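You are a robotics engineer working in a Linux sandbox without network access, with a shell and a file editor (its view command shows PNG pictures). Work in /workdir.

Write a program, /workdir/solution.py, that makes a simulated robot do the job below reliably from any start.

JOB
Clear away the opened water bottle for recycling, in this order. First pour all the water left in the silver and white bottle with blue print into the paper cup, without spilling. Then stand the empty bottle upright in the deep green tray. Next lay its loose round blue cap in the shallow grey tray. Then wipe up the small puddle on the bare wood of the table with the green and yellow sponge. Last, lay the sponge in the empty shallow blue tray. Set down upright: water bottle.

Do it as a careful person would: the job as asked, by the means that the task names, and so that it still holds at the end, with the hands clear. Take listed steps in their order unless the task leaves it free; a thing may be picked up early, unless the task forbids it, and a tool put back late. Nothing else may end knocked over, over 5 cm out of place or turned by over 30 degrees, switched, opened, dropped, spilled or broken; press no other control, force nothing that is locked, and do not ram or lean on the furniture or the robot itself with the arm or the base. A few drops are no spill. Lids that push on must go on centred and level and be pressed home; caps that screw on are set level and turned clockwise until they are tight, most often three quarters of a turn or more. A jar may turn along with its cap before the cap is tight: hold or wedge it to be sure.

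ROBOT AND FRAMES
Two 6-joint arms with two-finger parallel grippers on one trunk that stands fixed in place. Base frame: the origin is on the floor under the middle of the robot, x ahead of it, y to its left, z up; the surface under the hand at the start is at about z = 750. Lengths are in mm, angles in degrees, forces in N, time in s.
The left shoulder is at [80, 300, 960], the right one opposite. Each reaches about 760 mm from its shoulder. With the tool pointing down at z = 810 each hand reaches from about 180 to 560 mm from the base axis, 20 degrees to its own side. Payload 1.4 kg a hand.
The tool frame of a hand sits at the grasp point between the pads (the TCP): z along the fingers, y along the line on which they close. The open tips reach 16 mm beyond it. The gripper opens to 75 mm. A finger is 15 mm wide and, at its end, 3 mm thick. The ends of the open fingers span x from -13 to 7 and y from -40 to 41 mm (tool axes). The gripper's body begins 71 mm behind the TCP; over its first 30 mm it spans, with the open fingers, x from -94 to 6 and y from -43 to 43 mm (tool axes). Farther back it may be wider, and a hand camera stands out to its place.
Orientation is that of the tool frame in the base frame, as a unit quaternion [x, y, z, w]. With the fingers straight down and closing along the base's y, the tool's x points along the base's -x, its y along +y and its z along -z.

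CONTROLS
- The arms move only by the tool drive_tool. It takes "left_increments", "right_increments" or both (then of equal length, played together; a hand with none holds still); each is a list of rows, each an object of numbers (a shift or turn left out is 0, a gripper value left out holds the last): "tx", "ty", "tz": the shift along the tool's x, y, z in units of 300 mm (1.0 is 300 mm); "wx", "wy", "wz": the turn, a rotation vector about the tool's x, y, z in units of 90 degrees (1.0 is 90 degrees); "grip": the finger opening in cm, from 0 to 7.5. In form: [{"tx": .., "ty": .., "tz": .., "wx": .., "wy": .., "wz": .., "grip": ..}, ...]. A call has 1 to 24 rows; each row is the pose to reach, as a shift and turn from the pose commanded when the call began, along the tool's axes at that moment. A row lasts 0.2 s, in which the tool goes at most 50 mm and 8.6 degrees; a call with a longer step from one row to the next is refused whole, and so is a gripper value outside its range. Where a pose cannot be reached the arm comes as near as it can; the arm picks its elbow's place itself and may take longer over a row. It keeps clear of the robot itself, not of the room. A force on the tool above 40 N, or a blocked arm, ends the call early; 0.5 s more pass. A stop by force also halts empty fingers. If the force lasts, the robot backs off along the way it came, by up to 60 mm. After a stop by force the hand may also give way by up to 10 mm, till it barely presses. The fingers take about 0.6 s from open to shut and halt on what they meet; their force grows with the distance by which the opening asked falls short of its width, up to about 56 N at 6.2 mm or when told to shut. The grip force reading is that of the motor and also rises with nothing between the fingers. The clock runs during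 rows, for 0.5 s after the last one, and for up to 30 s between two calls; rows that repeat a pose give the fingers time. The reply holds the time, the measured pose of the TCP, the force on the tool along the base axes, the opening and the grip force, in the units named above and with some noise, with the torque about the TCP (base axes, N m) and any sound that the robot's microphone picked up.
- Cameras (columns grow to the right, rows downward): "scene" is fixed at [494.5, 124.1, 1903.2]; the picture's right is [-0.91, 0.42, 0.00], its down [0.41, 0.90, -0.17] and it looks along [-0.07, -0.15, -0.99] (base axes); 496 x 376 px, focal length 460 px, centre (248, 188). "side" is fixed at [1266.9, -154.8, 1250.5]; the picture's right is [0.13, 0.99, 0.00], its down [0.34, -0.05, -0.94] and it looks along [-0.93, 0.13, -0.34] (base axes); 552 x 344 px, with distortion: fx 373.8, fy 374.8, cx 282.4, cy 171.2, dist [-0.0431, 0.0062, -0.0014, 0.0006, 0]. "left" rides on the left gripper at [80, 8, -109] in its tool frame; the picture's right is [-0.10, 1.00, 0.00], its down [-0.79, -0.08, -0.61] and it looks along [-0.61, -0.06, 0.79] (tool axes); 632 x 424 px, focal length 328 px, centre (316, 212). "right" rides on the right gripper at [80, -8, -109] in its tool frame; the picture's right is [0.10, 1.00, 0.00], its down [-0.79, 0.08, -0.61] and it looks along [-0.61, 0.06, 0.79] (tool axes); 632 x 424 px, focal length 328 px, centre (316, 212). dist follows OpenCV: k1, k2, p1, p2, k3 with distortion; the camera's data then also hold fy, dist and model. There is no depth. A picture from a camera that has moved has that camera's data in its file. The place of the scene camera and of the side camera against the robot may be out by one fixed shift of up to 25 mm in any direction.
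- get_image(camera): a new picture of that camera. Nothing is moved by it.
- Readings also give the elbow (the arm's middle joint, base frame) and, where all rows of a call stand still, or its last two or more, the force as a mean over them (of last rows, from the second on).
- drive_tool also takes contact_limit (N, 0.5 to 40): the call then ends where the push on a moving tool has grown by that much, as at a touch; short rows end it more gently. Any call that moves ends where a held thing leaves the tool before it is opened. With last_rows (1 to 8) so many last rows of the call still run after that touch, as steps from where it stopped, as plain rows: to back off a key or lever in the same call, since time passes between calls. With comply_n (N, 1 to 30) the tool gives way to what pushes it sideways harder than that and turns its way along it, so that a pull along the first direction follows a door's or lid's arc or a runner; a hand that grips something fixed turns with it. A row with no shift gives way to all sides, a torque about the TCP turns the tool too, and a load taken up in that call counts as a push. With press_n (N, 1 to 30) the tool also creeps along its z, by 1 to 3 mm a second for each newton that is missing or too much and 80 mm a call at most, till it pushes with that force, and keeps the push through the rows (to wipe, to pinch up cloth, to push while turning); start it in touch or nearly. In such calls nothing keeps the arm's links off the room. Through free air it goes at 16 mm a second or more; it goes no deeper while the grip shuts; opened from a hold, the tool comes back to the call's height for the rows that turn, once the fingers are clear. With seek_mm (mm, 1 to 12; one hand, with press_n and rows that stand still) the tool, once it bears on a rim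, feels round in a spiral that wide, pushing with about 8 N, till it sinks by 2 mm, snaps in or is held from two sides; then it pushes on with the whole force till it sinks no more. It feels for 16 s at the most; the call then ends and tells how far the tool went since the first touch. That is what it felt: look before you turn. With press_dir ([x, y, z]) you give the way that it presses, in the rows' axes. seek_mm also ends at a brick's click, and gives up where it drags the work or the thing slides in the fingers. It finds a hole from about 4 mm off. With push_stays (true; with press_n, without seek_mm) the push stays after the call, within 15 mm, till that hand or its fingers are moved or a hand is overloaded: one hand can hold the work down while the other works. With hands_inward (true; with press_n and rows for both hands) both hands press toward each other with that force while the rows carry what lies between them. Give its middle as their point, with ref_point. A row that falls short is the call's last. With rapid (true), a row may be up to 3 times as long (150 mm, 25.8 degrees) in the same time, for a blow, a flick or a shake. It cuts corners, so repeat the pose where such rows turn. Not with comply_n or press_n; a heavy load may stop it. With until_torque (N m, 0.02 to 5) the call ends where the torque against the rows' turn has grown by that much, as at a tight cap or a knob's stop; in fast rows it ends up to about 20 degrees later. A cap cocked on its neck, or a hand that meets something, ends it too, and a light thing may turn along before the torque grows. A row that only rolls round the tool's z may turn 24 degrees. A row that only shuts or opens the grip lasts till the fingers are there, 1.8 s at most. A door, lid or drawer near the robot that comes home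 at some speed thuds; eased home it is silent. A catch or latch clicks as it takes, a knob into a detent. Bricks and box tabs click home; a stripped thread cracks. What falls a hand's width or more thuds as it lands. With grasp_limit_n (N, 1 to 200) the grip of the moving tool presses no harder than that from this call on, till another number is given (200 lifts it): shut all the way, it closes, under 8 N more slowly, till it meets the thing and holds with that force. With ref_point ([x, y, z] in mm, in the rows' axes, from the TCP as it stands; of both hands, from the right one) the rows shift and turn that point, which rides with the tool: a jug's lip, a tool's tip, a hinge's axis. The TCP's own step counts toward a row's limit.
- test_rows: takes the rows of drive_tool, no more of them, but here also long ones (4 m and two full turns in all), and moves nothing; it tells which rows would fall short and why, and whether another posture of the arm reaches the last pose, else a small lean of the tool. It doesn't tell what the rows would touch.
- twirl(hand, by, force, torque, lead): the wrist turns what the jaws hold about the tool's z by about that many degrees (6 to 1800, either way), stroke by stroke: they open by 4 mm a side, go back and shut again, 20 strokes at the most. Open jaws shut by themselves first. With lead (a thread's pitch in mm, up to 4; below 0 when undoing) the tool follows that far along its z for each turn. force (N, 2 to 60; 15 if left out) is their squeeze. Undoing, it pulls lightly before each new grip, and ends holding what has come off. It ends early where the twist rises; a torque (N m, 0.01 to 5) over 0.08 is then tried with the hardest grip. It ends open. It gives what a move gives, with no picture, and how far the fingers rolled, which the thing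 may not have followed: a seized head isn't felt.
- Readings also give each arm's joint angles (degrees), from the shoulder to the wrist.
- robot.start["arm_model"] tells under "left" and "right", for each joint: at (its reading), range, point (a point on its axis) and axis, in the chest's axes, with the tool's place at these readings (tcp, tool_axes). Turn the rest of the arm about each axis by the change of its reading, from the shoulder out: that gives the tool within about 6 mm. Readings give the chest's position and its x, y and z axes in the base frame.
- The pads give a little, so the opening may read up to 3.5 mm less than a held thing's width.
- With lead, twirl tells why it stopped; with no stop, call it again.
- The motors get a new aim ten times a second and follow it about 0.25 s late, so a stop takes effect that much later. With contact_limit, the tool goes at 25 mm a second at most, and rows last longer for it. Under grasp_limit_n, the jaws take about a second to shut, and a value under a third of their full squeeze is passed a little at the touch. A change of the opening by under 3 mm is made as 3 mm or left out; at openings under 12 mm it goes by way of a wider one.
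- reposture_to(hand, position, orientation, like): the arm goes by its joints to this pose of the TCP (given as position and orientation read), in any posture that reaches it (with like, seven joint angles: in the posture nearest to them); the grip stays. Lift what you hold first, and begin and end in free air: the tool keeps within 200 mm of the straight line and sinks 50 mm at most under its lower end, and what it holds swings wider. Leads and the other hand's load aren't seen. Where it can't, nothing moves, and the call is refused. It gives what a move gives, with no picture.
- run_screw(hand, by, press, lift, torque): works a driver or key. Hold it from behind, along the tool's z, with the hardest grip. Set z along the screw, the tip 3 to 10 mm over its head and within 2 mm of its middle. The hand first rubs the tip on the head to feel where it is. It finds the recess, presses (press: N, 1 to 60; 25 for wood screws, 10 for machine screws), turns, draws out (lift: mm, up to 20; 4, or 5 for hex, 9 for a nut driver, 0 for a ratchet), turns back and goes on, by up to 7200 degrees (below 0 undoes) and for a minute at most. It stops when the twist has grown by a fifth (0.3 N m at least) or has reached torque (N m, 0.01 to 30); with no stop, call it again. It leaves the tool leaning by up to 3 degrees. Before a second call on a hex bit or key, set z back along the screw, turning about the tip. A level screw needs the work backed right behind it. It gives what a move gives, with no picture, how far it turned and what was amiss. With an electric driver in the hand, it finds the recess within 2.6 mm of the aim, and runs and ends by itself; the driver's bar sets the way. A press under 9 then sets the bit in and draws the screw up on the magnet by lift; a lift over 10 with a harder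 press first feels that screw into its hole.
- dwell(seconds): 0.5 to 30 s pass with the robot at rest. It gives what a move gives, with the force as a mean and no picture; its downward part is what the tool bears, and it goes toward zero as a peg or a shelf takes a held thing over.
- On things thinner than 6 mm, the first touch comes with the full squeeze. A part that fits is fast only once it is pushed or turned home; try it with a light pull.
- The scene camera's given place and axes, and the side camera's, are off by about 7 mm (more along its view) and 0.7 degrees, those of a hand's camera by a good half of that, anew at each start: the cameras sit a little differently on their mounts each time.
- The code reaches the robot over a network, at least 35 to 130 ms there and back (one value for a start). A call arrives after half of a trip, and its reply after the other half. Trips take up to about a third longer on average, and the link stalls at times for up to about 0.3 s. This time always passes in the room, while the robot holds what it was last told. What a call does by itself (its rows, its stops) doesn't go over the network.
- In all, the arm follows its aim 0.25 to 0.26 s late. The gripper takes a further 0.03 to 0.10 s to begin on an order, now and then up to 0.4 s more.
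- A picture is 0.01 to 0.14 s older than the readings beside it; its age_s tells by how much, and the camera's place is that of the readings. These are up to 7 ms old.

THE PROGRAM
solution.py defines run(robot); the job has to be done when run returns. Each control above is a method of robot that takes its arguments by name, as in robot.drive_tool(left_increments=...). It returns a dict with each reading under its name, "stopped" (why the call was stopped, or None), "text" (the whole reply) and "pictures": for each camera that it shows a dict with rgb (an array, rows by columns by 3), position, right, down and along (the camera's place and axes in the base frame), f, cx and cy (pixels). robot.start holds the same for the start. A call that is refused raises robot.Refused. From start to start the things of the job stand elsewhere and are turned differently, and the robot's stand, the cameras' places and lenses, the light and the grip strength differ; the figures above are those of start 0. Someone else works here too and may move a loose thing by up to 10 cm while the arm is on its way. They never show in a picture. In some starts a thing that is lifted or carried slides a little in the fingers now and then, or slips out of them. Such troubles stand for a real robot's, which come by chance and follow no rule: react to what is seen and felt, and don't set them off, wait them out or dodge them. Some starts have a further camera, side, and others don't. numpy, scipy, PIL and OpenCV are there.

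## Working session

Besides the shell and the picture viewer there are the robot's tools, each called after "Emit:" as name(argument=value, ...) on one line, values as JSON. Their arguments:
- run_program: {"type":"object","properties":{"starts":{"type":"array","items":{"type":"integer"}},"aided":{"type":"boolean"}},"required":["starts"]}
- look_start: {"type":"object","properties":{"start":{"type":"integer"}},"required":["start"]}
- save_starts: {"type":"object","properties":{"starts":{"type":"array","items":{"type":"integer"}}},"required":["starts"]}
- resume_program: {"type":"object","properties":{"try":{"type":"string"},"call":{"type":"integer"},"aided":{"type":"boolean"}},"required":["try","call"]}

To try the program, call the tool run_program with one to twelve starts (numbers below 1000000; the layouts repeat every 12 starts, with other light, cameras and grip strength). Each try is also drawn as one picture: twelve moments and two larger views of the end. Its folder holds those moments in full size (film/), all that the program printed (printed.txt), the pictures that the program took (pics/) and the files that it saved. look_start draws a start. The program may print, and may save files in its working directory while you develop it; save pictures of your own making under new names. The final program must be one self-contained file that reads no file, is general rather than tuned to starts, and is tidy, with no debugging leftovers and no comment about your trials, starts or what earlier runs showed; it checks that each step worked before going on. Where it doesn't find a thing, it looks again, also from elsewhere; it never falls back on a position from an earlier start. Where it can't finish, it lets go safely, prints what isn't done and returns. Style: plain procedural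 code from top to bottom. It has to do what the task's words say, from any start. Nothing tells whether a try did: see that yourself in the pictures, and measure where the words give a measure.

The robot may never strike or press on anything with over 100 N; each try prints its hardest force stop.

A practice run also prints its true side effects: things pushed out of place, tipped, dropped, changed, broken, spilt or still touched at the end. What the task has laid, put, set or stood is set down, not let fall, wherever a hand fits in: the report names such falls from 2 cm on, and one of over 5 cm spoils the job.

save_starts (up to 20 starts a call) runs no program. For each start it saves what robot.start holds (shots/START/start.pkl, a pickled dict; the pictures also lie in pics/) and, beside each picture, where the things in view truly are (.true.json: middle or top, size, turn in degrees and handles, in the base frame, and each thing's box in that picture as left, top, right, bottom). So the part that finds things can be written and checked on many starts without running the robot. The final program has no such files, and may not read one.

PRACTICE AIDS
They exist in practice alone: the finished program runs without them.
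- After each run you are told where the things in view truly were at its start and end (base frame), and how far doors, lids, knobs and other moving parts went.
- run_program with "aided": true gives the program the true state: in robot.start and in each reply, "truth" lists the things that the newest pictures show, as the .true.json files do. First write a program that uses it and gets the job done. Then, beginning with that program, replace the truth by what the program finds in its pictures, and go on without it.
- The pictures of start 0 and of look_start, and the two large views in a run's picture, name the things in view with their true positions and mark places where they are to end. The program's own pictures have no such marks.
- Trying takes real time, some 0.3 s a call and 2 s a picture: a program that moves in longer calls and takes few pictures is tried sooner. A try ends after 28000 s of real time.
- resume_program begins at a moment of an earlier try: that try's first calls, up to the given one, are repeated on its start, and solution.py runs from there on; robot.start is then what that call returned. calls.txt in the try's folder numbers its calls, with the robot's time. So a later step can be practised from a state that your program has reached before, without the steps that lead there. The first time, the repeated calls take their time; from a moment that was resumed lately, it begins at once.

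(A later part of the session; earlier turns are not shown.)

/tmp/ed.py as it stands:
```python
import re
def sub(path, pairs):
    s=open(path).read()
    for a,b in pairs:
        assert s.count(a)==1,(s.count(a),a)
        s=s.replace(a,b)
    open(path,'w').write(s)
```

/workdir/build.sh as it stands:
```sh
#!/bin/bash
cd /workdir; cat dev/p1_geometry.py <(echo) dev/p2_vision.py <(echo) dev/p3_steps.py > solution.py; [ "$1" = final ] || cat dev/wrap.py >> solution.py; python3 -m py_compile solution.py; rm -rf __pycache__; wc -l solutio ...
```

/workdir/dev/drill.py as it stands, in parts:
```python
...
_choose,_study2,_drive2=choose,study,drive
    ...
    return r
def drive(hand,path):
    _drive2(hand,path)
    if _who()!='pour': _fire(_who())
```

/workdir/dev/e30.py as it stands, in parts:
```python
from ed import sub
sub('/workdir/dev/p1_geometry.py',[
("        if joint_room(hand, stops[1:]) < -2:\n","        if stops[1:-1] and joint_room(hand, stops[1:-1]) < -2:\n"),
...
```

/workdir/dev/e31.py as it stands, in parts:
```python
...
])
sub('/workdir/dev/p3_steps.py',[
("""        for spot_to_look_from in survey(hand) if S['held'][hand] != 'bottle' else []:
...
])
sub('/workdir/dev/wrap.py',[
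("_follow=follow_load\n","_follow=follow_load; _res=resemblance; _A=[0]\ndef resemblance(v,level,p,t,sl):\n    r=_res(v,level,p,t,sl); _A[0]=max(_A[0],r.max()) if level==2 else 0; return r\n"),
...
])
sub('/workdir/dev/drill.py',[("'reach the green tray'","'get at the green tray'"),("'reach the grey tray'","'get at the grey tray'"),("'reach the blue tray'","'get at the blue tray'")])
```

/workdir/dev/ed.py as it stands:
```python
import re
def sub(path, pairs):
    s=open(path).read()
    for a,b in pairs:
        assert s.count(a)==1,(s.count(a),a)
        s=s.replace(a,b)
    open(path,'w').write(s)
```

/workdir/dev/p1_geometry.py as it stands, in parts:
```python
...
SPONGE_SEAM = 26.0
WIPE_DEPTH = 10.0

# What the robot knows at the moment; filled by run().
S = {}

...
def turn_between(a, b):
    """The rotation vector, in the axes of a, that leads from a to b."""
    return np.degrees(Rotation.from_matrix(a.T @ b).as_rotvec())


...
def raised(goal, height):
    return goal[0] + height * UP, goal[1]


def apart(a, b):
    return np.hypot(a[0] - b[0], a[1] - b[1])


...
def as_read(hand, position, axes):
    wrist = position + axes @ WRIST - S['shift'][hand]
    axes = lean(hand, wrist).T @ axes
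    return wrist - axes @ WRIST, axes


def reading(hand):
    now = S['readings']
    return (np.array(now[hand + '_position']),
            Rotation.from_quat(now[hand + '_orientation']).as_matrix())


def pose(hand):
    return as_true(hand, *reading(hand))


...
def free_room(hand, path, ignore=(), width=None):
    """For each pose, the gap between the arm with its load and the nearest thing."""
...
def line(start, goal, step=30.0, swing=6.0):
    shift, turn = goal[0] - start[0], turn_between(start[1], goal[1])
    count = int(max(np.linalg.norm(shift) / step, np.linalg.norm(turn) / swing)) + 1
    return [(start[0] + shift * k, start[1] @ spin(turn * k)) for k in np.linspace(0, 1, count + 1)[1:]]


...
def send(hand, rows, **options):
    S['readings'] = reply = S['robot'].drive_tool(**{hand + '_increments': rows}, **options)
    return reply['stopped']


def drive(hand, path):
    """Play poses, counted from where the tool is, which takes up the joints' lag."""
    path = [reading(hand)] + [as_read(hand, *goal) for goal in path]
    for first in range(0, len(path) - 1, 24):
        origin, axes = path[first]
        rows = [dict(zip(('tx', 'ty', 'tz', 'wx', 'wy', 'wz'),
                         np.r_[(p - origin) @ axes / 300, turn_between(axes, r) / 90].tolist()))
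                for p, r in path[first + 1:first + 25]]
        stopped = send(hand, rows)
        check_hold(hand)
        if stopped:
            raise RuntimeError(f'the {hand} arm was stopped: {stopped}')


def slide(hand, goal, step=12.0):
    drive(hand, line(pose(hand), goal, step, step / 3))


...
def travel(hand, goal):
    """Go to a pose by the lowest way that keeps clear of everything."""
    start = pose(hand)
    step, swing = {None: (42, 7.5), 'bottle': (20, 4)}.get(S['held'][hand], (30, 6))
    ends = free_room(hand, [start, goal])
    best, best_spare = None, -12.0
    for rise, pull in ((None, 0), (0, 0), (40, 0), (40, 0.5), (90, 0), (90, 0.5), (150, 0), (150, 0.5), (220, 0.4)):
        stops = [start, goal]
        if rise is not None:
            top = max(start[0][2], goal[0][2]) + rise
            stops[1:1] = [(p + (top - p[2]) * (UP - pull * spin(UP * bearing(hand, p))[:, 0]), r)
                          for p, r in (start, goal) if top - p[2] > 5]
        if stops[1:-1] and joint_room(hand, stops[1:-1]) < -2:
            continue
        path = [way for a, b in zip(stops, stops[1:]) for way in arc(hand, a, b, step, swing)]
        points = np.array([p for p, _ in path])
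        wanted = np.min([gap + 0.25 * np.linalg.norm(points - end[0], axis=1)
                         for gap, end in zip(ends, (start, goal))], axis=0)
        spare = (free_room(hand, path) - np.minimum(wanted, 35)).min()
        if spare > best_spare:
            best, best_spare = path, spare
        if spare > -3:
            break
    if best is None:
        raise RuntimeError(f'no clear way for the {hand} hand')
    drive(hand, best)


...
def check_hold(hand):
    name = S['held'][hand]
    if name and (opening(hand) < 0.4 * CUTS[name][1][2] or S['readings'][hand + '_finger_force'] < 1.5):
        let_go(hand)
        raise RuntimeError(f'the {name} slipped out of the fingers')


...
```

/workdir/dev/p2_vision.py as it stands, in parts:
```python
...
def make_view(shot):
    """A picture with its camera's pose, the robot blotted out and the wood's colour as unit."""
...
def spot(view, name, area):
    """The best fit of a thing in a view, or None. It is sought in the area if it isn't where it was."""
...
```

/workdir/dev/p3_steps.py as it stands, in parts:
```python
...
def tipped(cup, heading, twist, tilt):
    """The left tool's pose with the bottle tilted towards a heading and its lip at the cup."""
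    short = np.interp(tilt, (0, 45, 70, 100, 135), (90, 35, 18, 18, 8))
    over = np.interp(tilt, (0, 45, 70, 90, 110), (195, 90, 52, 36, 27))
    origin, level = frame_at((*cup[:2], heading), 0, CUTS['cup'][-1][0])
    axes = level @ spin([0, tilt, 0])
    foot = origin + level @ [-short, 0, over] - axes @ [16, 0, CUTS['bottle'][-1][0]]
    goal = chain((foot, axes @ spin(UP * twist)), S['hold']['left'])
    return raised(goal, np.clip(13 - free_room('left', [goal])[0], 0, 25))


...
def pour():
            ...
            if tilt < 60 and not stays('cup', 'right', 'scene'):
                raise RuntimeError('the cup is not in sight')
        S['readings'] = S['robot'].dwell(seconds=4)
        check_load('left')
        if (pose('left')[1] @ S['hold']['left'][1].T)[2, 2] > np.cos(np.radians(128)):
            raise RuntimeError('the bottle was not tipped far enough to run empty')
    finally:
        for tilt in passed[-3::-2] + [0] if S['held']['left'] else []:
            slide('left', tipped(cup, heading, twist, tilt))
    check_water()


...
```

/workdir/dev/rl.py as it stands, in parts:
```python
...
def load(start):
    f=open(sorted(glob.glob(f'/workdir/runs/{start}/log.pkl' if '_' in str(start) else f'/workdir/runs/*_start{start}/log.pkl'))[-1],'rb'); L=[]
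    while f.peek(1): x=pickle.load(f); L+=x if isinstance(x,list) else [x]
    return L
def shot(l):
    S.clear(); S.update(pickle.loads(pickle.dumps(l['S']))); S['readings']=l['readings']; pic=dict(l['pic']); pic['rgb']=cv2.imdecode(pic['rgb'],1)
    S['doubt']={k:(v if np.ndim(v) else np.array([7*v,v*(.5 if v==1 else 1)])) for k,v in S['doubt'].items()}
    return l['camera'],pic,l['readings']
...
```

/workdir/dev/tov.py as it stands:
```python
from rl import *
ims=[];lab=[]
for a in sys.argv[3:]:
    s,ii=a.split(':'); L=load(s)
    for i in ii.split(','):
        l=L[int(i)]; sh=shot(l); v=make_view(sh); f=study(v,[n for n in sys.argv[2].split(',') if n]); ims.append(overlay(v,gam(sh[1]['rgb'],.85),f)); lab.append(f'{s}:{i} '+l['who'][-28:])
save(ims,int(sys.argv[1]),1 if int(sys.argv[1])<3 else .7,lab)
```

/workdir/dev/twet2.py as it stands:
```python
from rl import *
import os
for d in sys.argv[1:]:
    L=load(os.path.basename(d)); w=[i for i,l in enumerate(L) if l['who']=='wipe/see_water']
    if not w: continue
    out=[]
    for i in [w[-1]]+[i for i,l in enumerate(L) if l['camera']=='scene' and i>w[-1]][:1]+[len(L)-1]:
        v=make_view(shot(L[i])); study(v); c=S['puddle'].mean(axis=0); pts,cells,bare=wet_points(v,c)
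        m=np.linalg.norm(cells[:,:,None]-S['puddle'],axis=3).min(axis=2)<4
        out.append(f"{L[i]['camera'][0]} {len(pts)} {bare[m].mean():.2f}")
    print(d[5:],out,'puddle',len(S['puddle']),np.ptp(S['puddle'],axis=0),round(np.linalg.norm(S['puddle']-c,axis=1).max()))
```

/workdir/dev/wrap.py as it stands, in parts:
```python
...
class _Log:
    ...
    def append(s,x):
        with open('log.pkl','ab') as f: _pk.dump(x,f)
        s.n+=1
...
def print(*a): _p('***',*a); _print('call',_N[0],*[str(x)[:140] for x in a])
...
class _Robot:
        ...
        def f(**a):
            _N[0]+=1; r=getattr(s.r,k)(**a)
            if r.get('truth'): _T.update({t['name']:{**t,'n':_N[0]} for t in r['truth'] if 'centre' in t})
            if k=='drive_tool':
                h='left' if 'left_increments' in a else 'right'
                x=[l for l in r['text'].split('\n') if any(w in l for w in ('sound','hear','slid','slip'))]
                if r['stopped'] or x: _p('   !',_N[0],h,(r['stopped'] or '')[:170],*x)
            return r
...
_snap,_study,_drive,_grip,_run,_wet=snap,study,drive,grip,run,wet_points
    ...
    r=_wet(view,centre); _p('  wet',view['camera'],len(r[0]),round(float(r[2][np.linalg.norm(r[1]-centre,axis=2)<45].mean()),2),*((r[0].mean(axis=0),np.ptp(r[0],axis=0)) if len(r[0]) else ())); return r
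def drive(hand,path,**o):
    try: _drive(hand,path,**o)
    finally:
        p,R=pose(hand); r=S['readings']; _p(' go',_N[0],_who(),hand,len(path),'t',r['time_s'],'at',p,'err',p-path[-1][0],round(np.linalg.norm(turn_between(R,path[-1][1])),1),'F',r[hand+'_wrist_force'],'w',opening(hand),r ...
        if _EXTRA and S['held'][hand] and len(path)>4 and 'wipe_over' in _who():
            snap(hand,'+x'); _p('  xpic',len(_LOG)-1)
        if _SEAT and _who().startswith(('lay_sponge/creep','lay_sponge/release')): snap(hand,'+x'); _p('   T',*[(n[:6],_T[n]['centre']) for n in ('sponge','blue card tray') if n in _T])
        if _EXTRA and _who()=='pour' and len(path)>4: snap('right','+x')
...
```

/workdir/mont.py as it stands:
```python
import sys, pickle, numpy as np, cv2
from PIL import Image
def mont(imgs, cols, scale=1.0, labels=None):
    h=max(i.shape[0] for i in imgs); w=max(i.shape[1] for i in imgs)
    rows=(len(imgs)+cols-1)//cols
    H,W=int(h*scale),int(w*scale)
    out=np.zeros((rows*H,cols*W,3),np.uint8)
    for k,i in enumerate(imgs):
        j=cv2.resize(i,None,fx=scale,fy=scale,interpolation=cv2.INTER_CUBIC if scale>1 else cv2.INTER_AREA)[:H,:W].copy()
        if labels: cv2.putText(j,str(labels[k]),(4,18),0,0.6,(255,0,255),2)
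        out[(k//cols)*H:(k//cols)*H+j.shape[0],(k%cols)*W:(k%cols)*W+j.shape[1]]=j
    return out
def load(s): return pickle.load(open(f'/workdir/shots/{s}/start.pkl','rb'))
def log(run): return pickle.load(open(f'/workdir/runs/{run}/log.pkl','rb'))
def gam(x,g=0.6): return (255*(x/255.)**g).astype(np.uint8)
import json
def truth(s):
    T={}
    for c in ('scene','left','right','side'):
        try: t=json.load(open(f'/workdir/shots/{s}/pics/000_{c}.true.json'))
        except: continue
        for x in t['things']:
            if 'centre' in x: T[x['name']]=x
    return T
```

View /workdir/runs/012_start211/film.png

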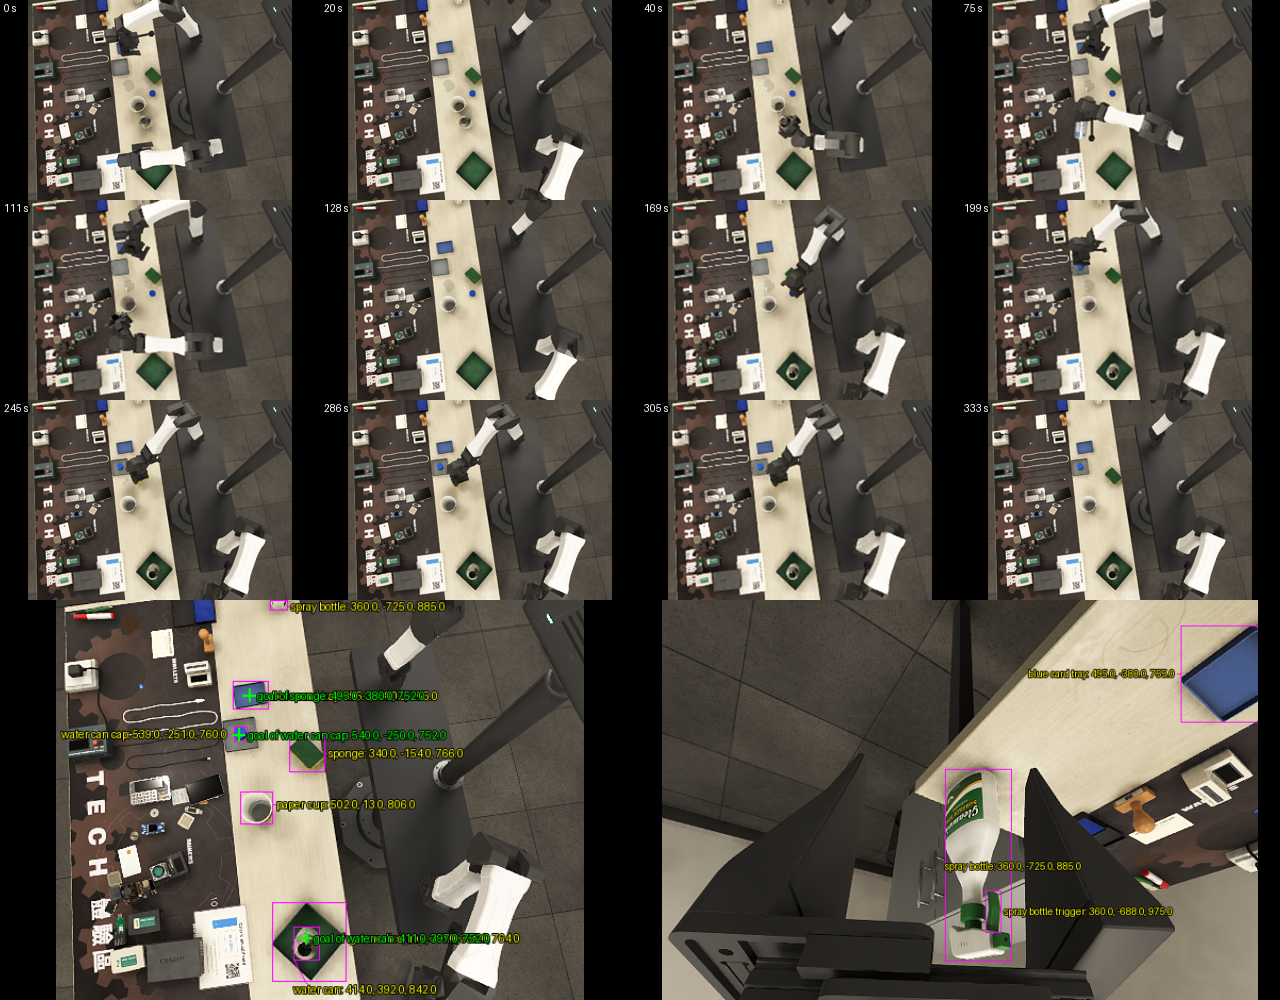

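```bash
cd /workdir && for d in runs/01[012]*; do echo -n "$(basename $d | cut -c2-3,10-): "; grep -m1 "grip.* 44.0 ->" $d/dev.txt | awk '{printf "%s/%s ", $6,$7}'; grep "wipe" $d/dev.txt | grep " go .* w 4[345]" | awk '{w=$(NF-1); f=$NF; if(NR==1||w<a)a=w; if(w>b)b=w; if(NR==1||f<c)c=f; if(f>e)e=f} END{printf "w %s-%s f %s-%s", a,b,c,e}';  echo " $(grep -c '^   !.*left the tool' $d/dev.txt)"; done; grep -B3 -A3 "^   !.*left the tool" runs/012_start210/dev.txt runs/011_start129/dev.txt -h | cut -c1-170; grep -B9 -A2 "cap slipped" runs/012_start207/dev.txt | cut -c1-170
```

```text
10100: 44.7/5.6 w 44.5-44.7 f 4.8-6.2 0
10101: 44.9/5.7 w 44.9-44.9 f 4.4-5.8 0
10103: 45.4/6.2 w 45.1-45.4 f 5.3-6.9 0
10104: 44.0/6.4 w 43.8-44.0 f 5.4-6.9 1
10109: 42.2/6.8 w 43.0-43.0 f 5.5-6.9 0
10111: 45.1/5.9 w 44.8-45.1 f 4.6-6.0 0
11120: w - f - 0
11121: 44.9/5.7 w 44.8-44.9 f 5.1-7.0 0
11122: 44.9/6.5 w 44.9-44.9 f 5.0-7.1 0
11123: 45.0/6.1 w 45.0-45.0 f 4.6-6.6 0
11124: 45.0/6.6 w 44.6-45.0 f 5.4-7.1 0
11125: 45.0/6.2 w 44.8-45.0 f 4.8-6.8 0
11126: 44.7/6.3 w 44.4-44.7 f 4.6-6.6 0
11127: 43.7/7.3 w 43.5-43.7 f 5.6-7.3 1
11128: 45.1/6.0 w 45.1-45.1 f 5.3-6.9 0
11129: 43.2/6.0 w 43.2-43.5 f 5.0-7.1 1
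11130: 45.0/5.8 w 45.0-45.0 f 4.6-6.5 0
12200: 45.1/7.1 w 45.1-45.1 f 5.1-7.0 0
12201: 45.1/5.9 w 44.8-45.1 f 4.5-6.6 0
12202: 43.5/6.9 w 43.2-43.5 f 5.7-7.1 0
12203: 44.6/6.9 w 44.5-44.6 f 4.6-6.4 0
12204: 44.7/6.4 w 44.5-44.7 f 5.0-6.8 0
12205: 44.9/6.9 w 44.8-44.9 f 5.4-6.9 0
12206: 44.8/6.1 w 44.5-44.9 f 4.8-6.9 0
12207: 45.1/6.8 w 45.0-45.1 f 5.7-7.2 0
12208: 44.8/6.2 w 44.5-44.8 f 5.0-6.7 0
12209: 43.2/6.9 w 43.2-43.2 f 5.7-6.8 0
12210: 43.9/6.1 w 43.5-43.9 f 4.7-6.5 1
12211: 44.4/6.4 w 44.0-44.4 f 5.2-7.4 5
 go 179 wipe/fetch/creep right 1 t 207.0 at [ 422.4 -244.   790.2] err [ 0.3 -0.6  0.4] 0.4 F [-3.9, -1.0, 3.2] w 74.5 0.1
 go 180 wipe/fetch/creep right 1 t 207.8 at [ 421.1 -247.5  781. ] err [-3.1 -0.4 -2.1] 0.8 F [-2.8, -0.5, 2.0] w 74.5 0.0
 go 181 wipe/fetch/creep right 1 t 208.6 at [ 427.7 -250.3  777.7] err [1.4 0.5 1.2] 0.3 F [-0.8, -0.6, 2.0] w 74.5 0.1
   ! 182 right stopped in row 2 (right hand): the held thing left the tool; the commanded pose is now the measured one
 grip 182 right 44.0 -> 43.9 6.1
 go 184 wipe/fetch right 8 t 212.1 at [ 425.7 -251.1  831.5] err [-3.3 -0.3 -6.3] 1.0 F [2.5, 0.8, -3.2] w 43.5 4.7
  load 58 wipe/fetch/check_load sponge True 0.57 [-1.4 -0.2  4. ] [-0.   1.1 -0.4]
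--
 go 255 lay_sponge/fetch/creep right 1 t 318.4 at [ 391. -272.  777.] err [2.  0.1 0.6] 0.3 F [-2.2, -0.1, 0.7] w 75.1 0.0
 go 256 lay_sponge/fetch/creep right 1 t 319.2 at [ 390.9 -271.4  777.1] err [2.  0.6 0.7] 0.3 F [-1.6, 0.6, 0.8] w 75.1 0.2
 go 257 lay_sponge/fetch/creep right 1 t 320.0 at [ 388.3 -272.6  775.1] err [-0.6 -0.6 -1.3] 0.2 F [-3.9, -0.6, 1.4] w 75.1 0.0
   ! 258 right stopped in row 2 (right hand): the held thing left the tool; the commanded pose is now the measured one
 grip 258 right 44.0 -> 43.8 6.3
 go 260 lay_sponge/fetch right 8 t 323.5 at [ 384.4 -273.1  829.2] err [-3.7 -1.4 -6. ] 1.1 F [0.6, -0.5, -2.4] w 43.8 5.6
  load 72 lay_sponge/fetch/check_load sponge True 0.58 [-1.   0.2  2.2] [-0.9  2.6 -0.7]
  look 46 lay_cap/fetch/home_in/stays right cap -> cap  d [-0.9  1.6 -0.2] tilt [-0.4 -0.6 -0.3]
 go 130 lay_cap/fetch/creep right 1 t 165.4 at [398.  -77.2 795.7] err [1.5 1.8 2.5] 0.5 F [-2.4, -0.8, 2.3] w 75.0 0.1
 go 131 lay_cap/fetch/creep right 1 t 166.2 at [401.1 -83.  785.8] err [ 1.  -1.  -1.1] 0.2 F [-0.7, -0.5, 1.6] w 75.0 0.1
 go 132 lay_cap/fetch/creep right 1 t 166.9 at [403.9 -84.6 781.6] err [0.2 0.5 1. ] 0.4 F [-1.3, -0.7, 2.8] w 75.0 0.1
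 go 133 lay_cap/fetch/creep right 1 t 167.7 at [406.6 -89.2 773.3] err [-0.7 -1.  -1. ] 0.6 F [-1.5, -1.1, 1.4] w 75.0 0.0
 go 134 lay_cap/fetch/creep right 1 t 168.4 at [411.5 -91.2 769.5] err [0.6 0.1 1.6] 0.4 F [-0.8, -0.7, 2.2] w 75.0 0.1
 grip 135 right 0 -> 38.2 17.0
 grip 137 right 75.0 -> 74.5 0.0
 go 137 lay_cap/fetch right 8 t 175.3 at [407.6 -94.7 817.3] err [ -3.5  -3.2 -11.6] 1.4 F [2.4, 3.0, -1.9] w 74.5 0.0
*** lay_cap: the cap slipped out of the fingers
 go 138 withdraw right 5 t 176.8 at [385.2 -75.7 862.6] err [ 0.5 -1.  -0.5] 0.6 F [0.1, -0.7, -2.0] w 74.5 0.0
  look 47 lay_cap/fetch/find scene  -> bottl,cup,green,blue ,grey  
```

```bash
cd /workdir && grep -n "pour" runs/012_start200/dev.txt | grep -v "creep" | sed -n 8,70p | cut -c1-175
```

```text
29:  look 14 pour/fetch/home_in/stays left bottle -> bottl  d [-1.6  0.1 -1.3] tilt [-0.4 -4.1  0.6]
31:  look 15 pour/fetch/home_in/stays left bottle -> bottl  d [-0.   0.1 -0.5] tilt [-0.2 -4.3  0.6]
38:  look 16 pour/fetch/stays left bottle -> bottl  d [-0.3  1.1 -1.3] tilt [-0.6 -4.2  0.6]
43: go 47 pour/fetch left 8 t 51.5 at [507.  175.7 898. ] err [ -7.7   1.6 -12.6] 2.2 F [1.3, -0.2, -4.5] w 59.8 57.6
44:  load 19 pour/fetch/check_load bottle True 0.54 [0. 0. 0.] [0. 0. 0.]
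45:  look 20 pour scene  -> cup,cap,spong,green,grey ,blue  
46: go 51 pour/travel right 22 t 58.8 at [ 465.7 -176.6  988.4] err [ 1.  -4.2  3.4] 0.6 F [-5.5, -0.3, -2.7] w 74.9 0.1
47:  look 21 pour/stays right cup -> cap,cup  d [ 3.  -6.3 -1.2] tilt [ 0.9 -0.6  0.5]
48: go 53 pour left 9 t 61.6 at [503.8 176.3 995.6] err [-3.6  0.9 -2.5] 0.1 F [-1.2, 1.2, -5.5] w 59.8 57.6
49: go 54 pour/travel left 16 t 65.5 at [ 596.8  147.  1013. ] err [ 1.5 -2.  15. ] 1.2 F [-4.9, -0.4, -2.7] w 59.8 57.5
50:  load 22 pour/check_load bottle True 0.78 [0. 0. 0.] [0. 0. 0.]
51: go 56 pour left 2 t 67.2 at [ 598.2  146.9 1005.3] err [ 3.  -2.1  7.3] 0.9 F [0.3, -0.7, 1.4] w 59.8 57.5
52:  look 23 pour/stays right cup -> cap,cup  d [ 0.2 -1.4  0.5] tilt [ 0.9 -0.5  0.5]
53:  load 24 pour/check_load bottle True 0.78 [0. 0. 0.] [0. 0. 0.]
54: go 59 pour left 9 t 70.9 at [592.7 146.4 951.6] err [-1.6  2.7 -2.3] 0.9 F [6.2, 0.6, 0.3] w 59.8 58.1
55:  look 25 pour/stays right cup -> cap,cup  d [-0.1 -1.2  2.5] tilt [ 0.7 -0.5  0.5]
56:  load 26 pour/check_load bottle True 0.72 [0. 0. 0.] [0. 0. 0.]
57: go 62 pour left 10 t 74.6 at [592.5 134.7 913.5] err [ 0.1  1.  -2.2] 0.5 F [-2.5, 1.1, -0.4] w 59.8 57.4
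58:  look 27 pour/stays right cup -> cap,cup  d [ 1.1  0.6 -2.5] tilt [ 0.8 -0.4  0.5]
59:  load 28 pour/check_load bottle True 0.7 [0. 0. 0.] [0. 0. 0.]
60: go 65 pour left 10 t 78.5 at [592.  130.3 908.1] err [-0.1 -2.1 -1.2] 0.2 F [-9.2, 4.2, -3.4] w 59.8 57.4
61:  look 29 pour/stays right cup -> cap,cup  d [ 0.5 -0.5  0.7] tilt [ 0.9 -0.4  0.5]
62:  load 30 pour/check_load bottle True 0.71 [0. 0. 0.] [0. 0. 0.]
63: go 68 pour left 10 t 82.1 at [592.3 130.1 905. ] err [0.6 0.4 1.4] 0.4 F [-2.9, 1.6, -1.3] w 59.8 57.2
64:  load 31 pour/check_load bottle True 0.71 [-0.1  0.3 -0.1] [-0.2  0.1 -0.1]
65: go 70 pour left 10 t 85.4 at [592.5 128.9 902.6] err [1.  0.3 0.2] 0.6 F [-5.8, 4.1, -2.4] w 59.8 58.1
66:  load 32 pour/check_load bottle True 0.7 [0.1 0.2 0. ] [-0.3  0.   0.1]
67: go 72 pour left 10 t 88.7 at [590.9 127.6 902.5] err [-0.7 -1.4 -2.1] 0.2 F [-4.9, 3.6, -2.7] w 59.8 57.5
68:  load 33 pour/check_load bottle True 0.7 [0. 0. 0.] [0. 0. 0.]
69: go 74 pour left 9 t 91.9 at [594.4 128.  911.6] err [3.1 0.3 3.1] 0.4 F [1.7, -0.8, -0.4] w 59.8 57.5
70:  load 34 pour/check_load bottle True 0.7 [0. 0. 0.] [0. 0. 0.]
71: go 76 pour left 10 t 95.3 at [591.8 124.3 918.5] err [1.4 1.1 4.6] 1.0 F [-3.9, 3.6, 0.3] w 59.5 54.9
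72:  load 35 pour/check_load bottle True 0.67 [-0.1  0.2  0. ] [-0.1 -0.  -0.1]
73: go 78 pour left 9 t 98.4 at [590.2 116.2 922.2] err [1.1 0.6 1.1] 0.0 F [-8.3, 8.8, 1.8] w 59.5 56.0
74:  load 36 pour/check_load bottle True 0.67 [0. 0. 0.] [0. 0. 0.]
75: go 80 pour left 5 t 100.9 at [586.  102.6 937.8] err [-0.9 -2.2  3.5] 0.4 F [-0.9, 0.7, 2.3] w 59.5 55.4
76:  load 37 pour/check_load bottle True 0.66 [0. 0. 0.] [0. 0. 0.]
77: go 82 pour left 5 t 103.2 at [585.4  93.6 950.7] err [ 0.5 -0.3  4.8] 0.6 F [-4.3, 6.0, 2.0] w 59.5 55.1
78:  load 38 pour/check_load bottle True 0.7 [0. 0. 0.] [0. 0. 0.]
79: go 85 pour left 6 t 110.4 at [587.7 112.8 911.9] err [-1.3 -2.9 -9. ] 1.8 F [0.7, -2.8, 0.6] w 59.5 55.8
80: go 86 pour left 6 t 112.2 at [591.  129.  902.6] err [-0.3  1.3 -5.9] 0.7 F [6.1, -4.8, -2.6] w 59.5 55.4
81: go 87 pour left 5 t 113.9 at [590.4 131.  902. ] err [-1.   2.5 -0.2] 0.4 F [6.6, -4.1, -0.6] w 59.5 55.5
82: go 88 pour left 6 t 115.7 at [591.1 131.9 909.1] err [-1.  -0.5 -0.2] 0.2 F [10.0, -3.7, -0.2] w 59.5 55.4
83: go 89 pour left 9 t 118.4 at [595.9 144.4 952.7] err [ 1.6  0.8 -1.1] 0.1 F [9.2, -2.0, 0.9] w 59.5 55.3
84: go 90 pour left 6 t 120.2 at [595.2 148.4 998.2] err [-0.1 -0.5  0.1] 0.3 F [3.8, -0.3, -0.2] w 59.5 55.4
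85: go 91 pour/check_water/park/travel right 22 t 125.3 at [ 174.2 -494.1 1019.9] err [ 4.2 -3.4 -0.3] 1.1 F [2.2, -2.3, 2.5] w 74.9 0.1
86:  look 39 pour/check_water scene  -> cup,cap,spong,grey ,blue  
```

```bash
cd /workdir && cat > dev/tcupmove.py <<'E'
from rl import *
import os
for d in sys.argv[1:]:
    L=load(os.path.basename(d)); out=[]; last=None
    for i,l in enumerate(L[:-1]):
        if l['camera']=='scene' and 'cup' in l['S']['places']:
            v=make_view(shot(l)); f=spot(v,'cup',None)
            if f and f['share']>.7:
                p=f['place'][:2]
                if last is None or apart(p,last)>1.5: out.append(f"{i} {l['who'][:16]} {p}")
                last=p
    print(d[5:],out)
E
./py dev/tcupmove.py runs/012_start200 runs/012_start201 runs/012_start204 runs/012_start206 runs/011_start122 runs/009_start102
```

```text
012_start200 ['7 prepare [570.4  54.1]', '39 pour/check_water [574.3  56.7]', '42 stand_bottle/sea [574.9  56.5]']
012_start201 ['7 prepare [495.2   1.1]', '39 pour/check_water [496.4   2.3]', '42 stand_bottle/sta [495.3   1. ]']
012_start204 ['7 prepare [472.7  59.7]']
012_start206 ['7 prepare [496.3 -10.3]', '38 pour/check_water [493.9 -11.5]']
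011_start122 ['7 prepare [514.    6.1]', '68 wipe/see_water [514.7   6.8]']
009_start102 ['7 prepare [637.8  36.9]', '55 pour/check_water [634.6  37. ]']
```

```bash
cd /workdir && rm -f pics/t.png && ./py dev/rl.py 3 0.75 012_start200:18,27,29,30,32,34,36,37,38; cat dev/tpour.py; cat runs/012_start200/calls.txt | sed -n 80,90p
```

```text
from rl import *
import os
for d in sys.argv[1:]:
    L=load(os.path.basename(d)); out=[]
    for l in L:
        if l['who']=='pour+x' and l['camera']=='right':
            shot(l); T=l['truth']; t=T['water can']
            if l['n']-t['n']>1: continue
            p,R=pose('left'); off,turn=S['hold']['left']; own=R@turn.T; c=p-own@off+own[:,2]*90
            e=(np.array(t['centre'])-[*T['paper cup']['centre'][:2],0])-(c-[*S['places']['cup'][:2],0]); tl=np.degrees(np.arccos(own[2,2]))
            out.append(f"{tl:.0f}{t.get('tilt',0)-tl:+.0f}:{e.round().astype(int).tolist()}".replace(' ',''))
    print(d[-2:],' '.join(out[i] for i in range(len(out)) if i%2==0))
80 100.9 s drive_tool
81 101.0 s get_image
82 103.2 s drive_tool
83 107.9 s dwell
84 108.0 s get_image
85 110.4 s drive_tool
86 112.2 s drive_tool
87 113.9 s drive_tool
88 115.7 s drive_tool
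89 118.4 s drive_tool
90 120.2 s drive_tool
```

View /workdir/pics/t.png

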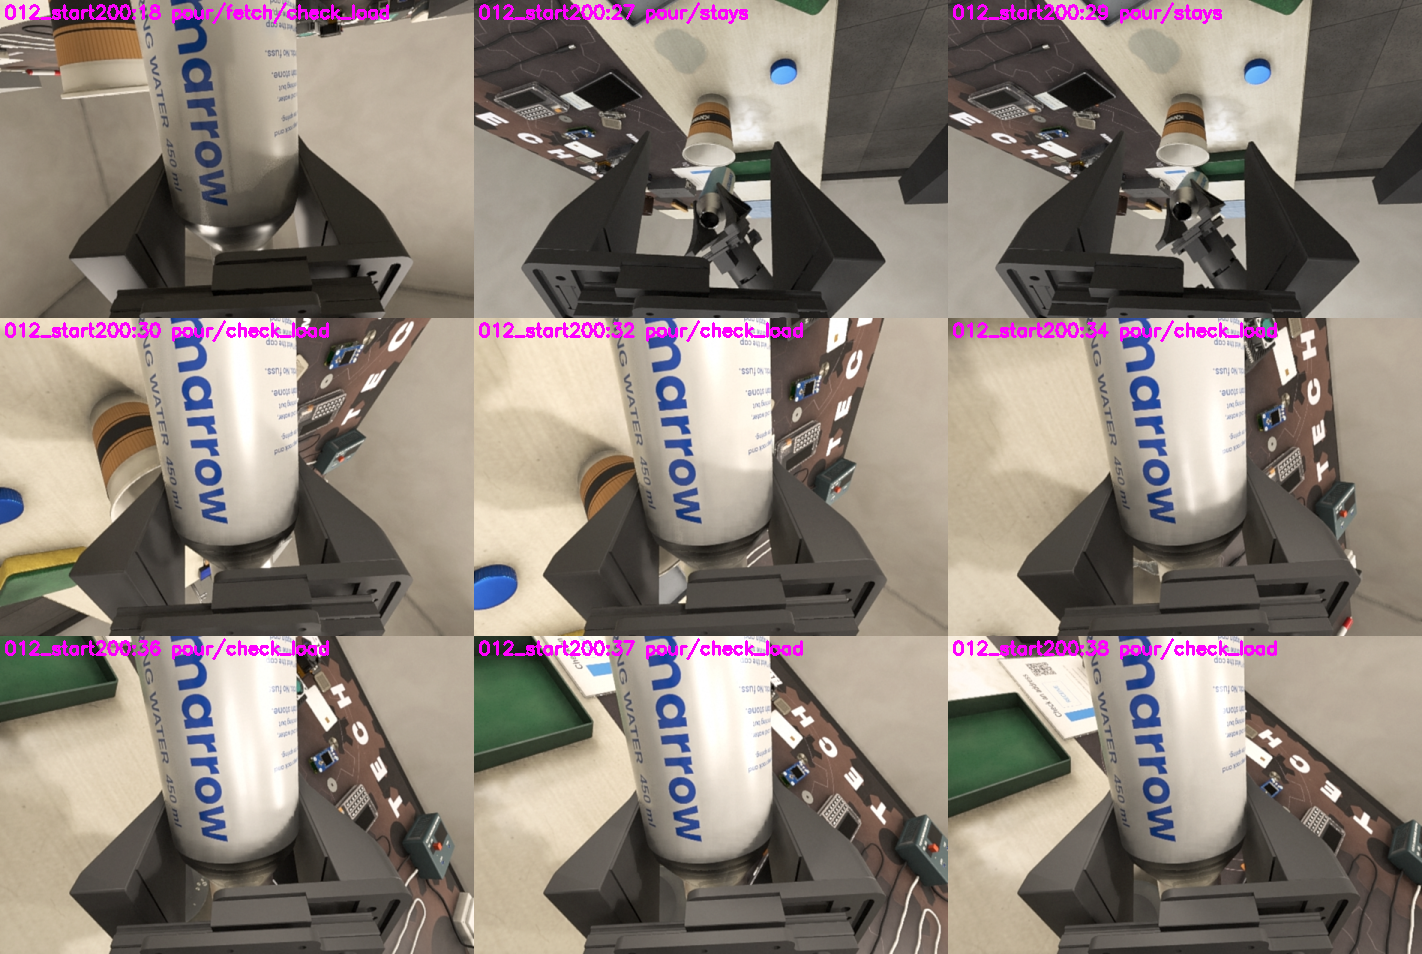

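```bash
cd /workdir && cat > dev/e32.py <<'E'
from ed import sub
sub('/workdir/dev/p1_geometry.py',[
('''def drive(hand, path):
    """Play poses, counted from where the tool is, which takes up the joints' lag."""
    path = [reading(hand)] + [as_read(hand, *goal) for goal in path]
    for first in range(0, len(path) - 1, 24):
        origin, axes = path[first]
        rows = [dict(zip(('tx', 'ty', 'tz', 'wx', 'wy', 'wz'),
                         np.r_[(p - origin) @ axes / 300, turn_between(axes, r) / 90].tolist()))
                for p, r in path[first + 1:first + 25]]
        stopped = send(hand, rows)
        check_hold(hand)
        if stopped:
''','''def drive(hand, path, restarts=4):
    """Play poses, counted from where the tool is, which takes up the joints' lag.

    The robot may take a soft sponge for lost; the move goes on if the fingers still squeeze it.
    """
    poses = [reading(hand)] + [as_read(hand, *goal) for goal in path]
    for first in range(0, len(path), 24):
        origin, axes = poses[first]
        rows = [dict(zip(('tx', 'ty', 'tz', 'wx', 'wy', 'wz'),
                         np.r_[(p - origin) @ axes / 300, turn_between(axes, r) / 90].tolist()))
                for p, r in poses[first + 1:first + 25]]
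        stopped = send(hand, rows)
        check_hold(hand)
        if stopped and 'left the tool' in stopped and S['held'][hand] == 'sponge' and restarts:
            here = pose(hand)
            nearest = np.argmin([np.linalg.norm(p - here[0]) for p, _ in path])
            drive(hand, line(here, path[nearest], 8, 3) + path[nearest + 1:], restarts - 1)
            return
        if stopped:
'''),
("""    for rise, pull in ((None, 0), (0, 0), (40, 0), (40, 0.5), (90, 0), (90, 0.5), (150, 0), (150, 0.5), (220, 0.4)):
""","""    for rise, pull in DETOURS:
"""),
("""WIPE_DEPTH = 10.0
""","""WIPE_DEPTH = 10.0
# Ways to travel: (rise above the higher end, pull towards the shoulder for each mm of rise).
DETOURS = ((None, 0), (0, 0), (40, 0), (40, 0.5), (90, 0), (90, 0.5), (150, 0), (150, 0.5), (220, 0.4))
"""),
])
sub('/workdir/dev/p3_steps.py',[
("(195, 90, 52, 36, 27))","(195, 94, 56, 40, 31))"),
("np.clip(13 - free_room('left', [goal])[0], 0, 25)","np.clip(17 - free_room('left', [goal])[0], 0, 25)"),
("            slide('left', tipped(cup, heading, twist, tilt))\n","            slide('left', raised(tipped(cup, heading, twist, tilt), 16))\n"),
])
sub('/workdir/dev/wrap.py',[("def drive(hand,path,**o):\n    try: _drive(hand,path,**o)","def drive(hand,path,*o):\n    try: _drive(hand,path,*o)")])
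sub('/workdir/dev/drill.py',[("def drive(hand,path):\n    _drive2(hand,path)","def drive(hand,path,*o):\n    _drive2(hand,path,*o)")])
E
./py dev/e32.py && ./py dev/sim.py 0 | sed "s/'prepare[^,}]*[,}]//g" | grep -v "All done" | cut -c1-220; grep -n "wipe" runs/012_start211/dev.txt | sed -n 29,32p | cut -c1-190; cat dev/resume.py
```

```text
0  rows 758 room {   {'pour': 16, 'tilt': 5, 'wipe': 25, 'lay_sponge': -11} cover 1.0 7
1  rows 784 room {   'stand_bottle/release/slide/drive': 8, 'stand_bottle/release/grip': 8} {'pour': 19, 'tilt': 4, 'lay_cap': 24, 'lay_sponge': -11} cover 1.0 7
2  rows 793 room {   {'pour': 19, 'tilt': 8, 'wipeT': 16, 'wipe': 10, 'lay_sponge': -11} cover 1.0 7
3  rows 800 room {   'lay_cap/park/travel/drive': 6} {'pour': 17, 'tilt': 2, 'lay_cap': 20, 'wipe': 19, 'lay_sponge': -11} cover 1.0 4
4  rows 788 room {   'lay_cap/park/travel/drive': 6} {'pour': 19, 'tilt': 6, 'wipe': 25, 'lay_sponge': -11} cover 1.0 3
5  rows 788 room {   {'pour': 19, 'tilt': 4, 'wipeT': 22, 'wipe': 18, 'lay_sponge': -11} cover 1.0 4
6  rows 794 room {   'stand_bottle/release/slide/drive': 8, 'stand_bottle/release/grip': 8, 'lay_cap/park/travel/drive': 6} {'pour': 19, 'tilt': 4, 'lay_sponge': -11} cover 1.0 5
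7  rows 755 room {   {'pour': 19, 'tilt': 6, 'lay_cap': 22, 'wipe': 20, 'lay_sponge': -11} cover 1.0 3
8  rows 786 room {   {'pour': 19, 'tilt': 4, 'wipe': 12, 'lay_sponge': -11} cover 1.0 3
9  rows 765 room {   'lay_cap/park/travel/drive': 6} {'pour': 19, 'tilt': 6, 'wipe': 12, 'lay_sponge': -11} cover 1.0 3
10  rows 766 room {   {'pour': 19, 'tilt': 5, 'wipe': 20, 'lay_sponge': -11} cover 1.0 3
11  rows 751 room {   {'pour': 19, 'tilt': 5, 'lay_sponge': -11} cover 1.0 3
196: go 197 wipe/wipe_over/creep right 1 t 233.8 at [ 514.5 -102.2  797.9] err [-0.5 -0.8  0. ] 0.3 F [-0.4, -0.5, 2.3] w 44.0 6.1
197: go 198 wipe/wipe_over/creep right 1 t 234.6 at [ 515.3 -101.4  790.2] err [ 0.8  0.1 -0.5] 0.3 F [0.3, -0.6, 2.3] w 44.0 6.0
198: go 199 wipe/wipe_over/creep right 1 t 235.3 at [ 514.6 -101.3  785.6] err [0.6 0.2 2. ] 0.2 F [-1.7, -1.2, 3.9] w 44.0 6.4
199: go 200 wipe/wipe_over right 6 t 237.1 at [ 516.8 -100.2  779.8] err [ 2.9  1.4 10.2] 1.0 F [0.3, 0.0, 7.1] w 44.4 7.0
from rl import *
import base64,os
L=load(sys.argv[1]); l=L[int(sys.argv[2])]; os.system('/workdir/build.sh')
open('/workdir/solution.py','a').write(f"\n_RESUME=({base64.b64encode(pickle.dumps(l['S']))!r},{sys.argv[3]!r})\n"); print('call',l['n'],l['who'])
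```

```bash
cd /workdir && ./py - <<'E'
import sys; sys.path.insert(0,'/workdir/dev')
from ed import sub
sub('/workdir/dev/p1_geometry.py',[
("""            nearest = np.argmin([np.linalg.norm(p - here[0]) for p, _ in path])
            drive(hand, line(here, path[nearest], 8, 3) + path[nearest + 1:], restarts - 1)
""","""            rest = path[np.argmin([np.linalg.norm(p - here[0]) for p, _ in path]) + 2:] or path[-1:]
            drive(hand, line(here, rest[0], 8, 3) + rest[1:], restarts - 1)
""")])
E
./py dev/resume.py 012_start211 54 "print([attempt(s) for s in (wipe,lay_sponge,confirm)])"
```

```text
1468 solution.py
call 169 wipe/fetch/find
```

Emit:
resume_program(try="012_start211", call=169)

```text
start 211: the program ran to its end; ended at 325 s after 109 calls; force stops 0; side effects: none; picture: runs/013_start211/film.png
truly, at the start (base frame, mm): water can middle [420.0, 127.0, 840.0], turned 170.0 degrees; paper cup middle [450.0, 21.0, 806.0], turned 162.0 degrees; green dice tray top [411.0, 397.0, 752.0], turned 131.0 degrees; water can cap middle [360.0, -50.0, 758.0], turned -90.0 degrees; grey plate tray top [540.0, -250.0, 752.0], turned 0.0 degrees; sponge middle [340.0, -156.0, 766.0]; blue card tray top [495.0, -380.0, 752.0], turned -178.0 degrees; green dice tray middle [411.0, 397.0, 764.0], turned 41.0 degrees; blue card tray middle [495.0, -380.0, 755.0], turned 92.0 degrees; grey plate tray middle [540.0, -250.0, 756.0], turned -90.0 degrees; laminated guide board middle [657.0, 380.0, 752.0], turned 180.0 degrees; white charging plug middle [661.0, -385.0, 754.0], turned 90.0 degrees; round power plug middle [660.0, -185.0, 755.0], turned 90.0 degrees; chip card reader middle [650.0, -466.0, 771.0], turned -180.0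 degrees; touchscreen wallet side button middle [631.0, -57.0, 757.0], slid to -0.0 (shut 0.0, open 0.0); black touchscreen wallet middle [666.0, -87.0, 756.0], turned -169.0 degrees
truly, at the end (base frame, mm): water can middle [414.0, 392.0, 842.0], turned -90.0 degrees; paper cup middle [502.0, 13.0, 806.0], turned 160.0 degrees; green dice tray top [411.0, 397.0, 752.0], turned 131.0 degrees; water can cap middle [539.0, -251.0, 760.0], turned -124.0 degrees; grey plate tray top [540.0, -250.0, 752.0], turned 0.0 degrees; sponge middle [493.0, -378.0, 768.0]; blue card tray top [496.0, -379.0, 752.0], turned -178.0 degrees; spray bottle trigger middle [360.0, -688.0, 975.0], turned to -0.0 degrees (shut 0.0, open 20.0); spray bottle middle [360.0, -725.0, 885.0], turned -90.0 degrees; green dice tray middle [411.0, 397.0, 764.0], turned 41.0 degrees; blue card tray middle [496.0, -379.0, 755.0], turned 92.0 degrees
truly, parts that move: touchscreen wallet side button slides from 0 (shut) to 0 (open) mm: -0 at the start, -0 to -0 on the way, -0 at the end; cased miner fan turns from 0 (shut) to 360 (open) degrees: 0 at the start, 0 to 0 on the way, 0 at the end; spray bottle trigger turns from 0 (shut) to 20 (open) degrees: -0 at the start, -0 to -0 on the way, -0 at the end
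call 108 [True, True, True]
```

```bash
cd /workdir && grep -A2 "^   !" runs/013_start211/dev.txt | cut -c1-170; grep "wet" runs/013_start211/dev.txt; ./py dev/twet2.py runs/012*; rm -f pics/t.png; ./py dev/tov.py 3 bottle 012_start201:11,12,14 012_start208:15,16,17; grep -h "look 1[1-4] " runs/012_start201/dev.txt;  grep -h "look 1[5-8] " runs/012_start208/dev.txt
```

```text
   ! 17 right stopped in row 2 (right hand): the held thing left the tool; the commanded pose is now the measured one
 grip 17 right 44.0 -> 44.2 6.4
 go 19 wipe/fetch right 8 t 220.1 at [ 341.4 -145.9  832. ] err [-2.7 -2.8 -4.2] 0.7 F [0.5, 0.1, -2.2] w 44.0 5.0
--
   ! 32 right stopped in row 7 (right hand): the held thing left the tool; the commanded pose is now the measured one
 go 33 wipe/wipe_over right 15 t 241.5 at [ 435.3 -131.2  784.7] err [7.9 3.4 4.7] 1.4 F [4.3, 2.0, -0.9] w 44.0 5.8
 go 33 wipe/wipe_over right 16 t 241.5 at [ 435.3 -131.2  784.7] err [7.9 3.4 4.7] 1.4 F [4.3, 2.0, -0.9] w 44.0 5.8
--
   ! 43 right stopped in row 7 (right hand): the held thing left the tool; the commanded pose is now the measured one
 go 44 wipe/wipe_over right 15 t 257.2 at [ 440.  -135.7  785. ] err [6.6 1.7 5.1] 1.0 F [4.3, 1.3, -0.9] w 44.0 6.1
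 go 44 wipe/wipe_over right 15 t 257.2 at [ 440.  -135.7  785. ] err [6.6 1.7 5.1] 1.0 F [4.3, 1.3, -0.9] w 44.0 6.1
--
   ! 54 right stopped in row 7 (right hand): the held thing left the tool; the commanded pose is now the measured one
 go 55 wipe/wipe_over right 16 t 273.1 at [ 431.7 -126.6  785.2] err [7.  2.6 4.5] 1.1 F [4.5, 2.4, 0.1] w 44.0 6.0
 go 55 wipe/wipe_over right 17 t 273.1 at [ 431.7 -126.6  785.2] err [7.  2.6 4.5] 1.1 F [4.5, 2.4, 0.1] w 44.0 6.0
--
   ! 65 right stopped in row 7 (right hand): the held thing left the tool; the commanded pose is now the measured one
 go 66 wipe/wipe_over right 15 t 288.8 at [ 442.9 -140.   784.5] err [8.9 3.6 5.4] 1.5 F [5.3, 2.5, -0.9] w 44.0 6.1
 go 66 wipe/wipe_over right 15 t 288.8 at [ 442.9 -140.   784.5] err [8.9 3.6 5.4] 1.5 F [5.3, 2.5, -0.9] w 44.0 6.1
  wet right 319 0.91 [ 503.7 -106. ] [74. 88.]
  wet scene 368 0.98 [ 506.9 -115.4] [78. 82.]
  wet right 0 0.95
  wet scene 0 0.98
012_start200 ['s 0 1.00', 's 0 1.00', 's 0 1.00'] puddle 309 [74. 86.] 45
012_start201 ['s 0 0.99', 's 0 0.99', 's 0 0.98'] puddle 344 [76. 84.] 44
012_start202 ['s 0 1.00', 's 0 1.00', 's 0 1.00'] puddle 281 [72. 84.] 45
012_start203 ['s 0 1.00', 's 0 1.00', 's 0 1.00'] puddle 257 [72. 86.] 46
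012_start204 ['s 0 1.00', 's 0 1.00', 's 0 1.00'] puddle 295 [72. 86.] 49
012_start205 ['s 0 1.00', 's 0 1.00', 's 0 1.00'] puddle 273 [72. 84.] 45
012_start206 ['s 0 0.96', 's 0 0.97', 's 0 0.97'] puddle 213 [72. 68.] 48
012_start207 ['s 0 1.00', 's 0 1.00', 's 0 1.00'] puddle 371 [74. 84.] 49
012_start208 ['s 0 0.99', 's 0 0.99', 's 0 0.99'] puddle 215 [72. 68.] 49
012_start209 ['s 0 0.98', 's 0 0.98', 's 0 0.98'] puddle 290 [74. 80.] 46
012_start210 ['s 0 1.00', 's 0 1.00', 's 0 1.00'] puddle 295 [74. 86.] 46
012_start211 ['s 17 0.93', 's 16 0.93', 's 16 0.93'] puddle 290 [74. 84.] 45
  look 11 pour/fetch/find left bottle -> bottl,cup,grey   d [ 0.6  1.9 -0.8] tilt [0.5 1.6 3.9]
  look 12 pour/fetch/stays left bottle ->  MISS d [0. 0. 0.] tilt [0.5 1.6 3.9]
  look 13 pour/fetch/stays left bottle ->  MISS d [0. 0. 0.] tilt [0.5 1.6 3.9]
  look 14 pour/fetch/home_in/stays left bottle -> bottl  d [-1.8 -4.9 -7. ] tilt [0.3 1.9 3.8]
  look 15 pour/fetch/home_in/stays left bottle -> bottl  d [ 1.3 -0.6  0.6] tilt [ 1.8 -2.  -1. ]
  look 16 pour/fetch/stays left bottle ->  MISS d [0. 0. 0.] tilt [ 1.8 -2.  -1. ]
```

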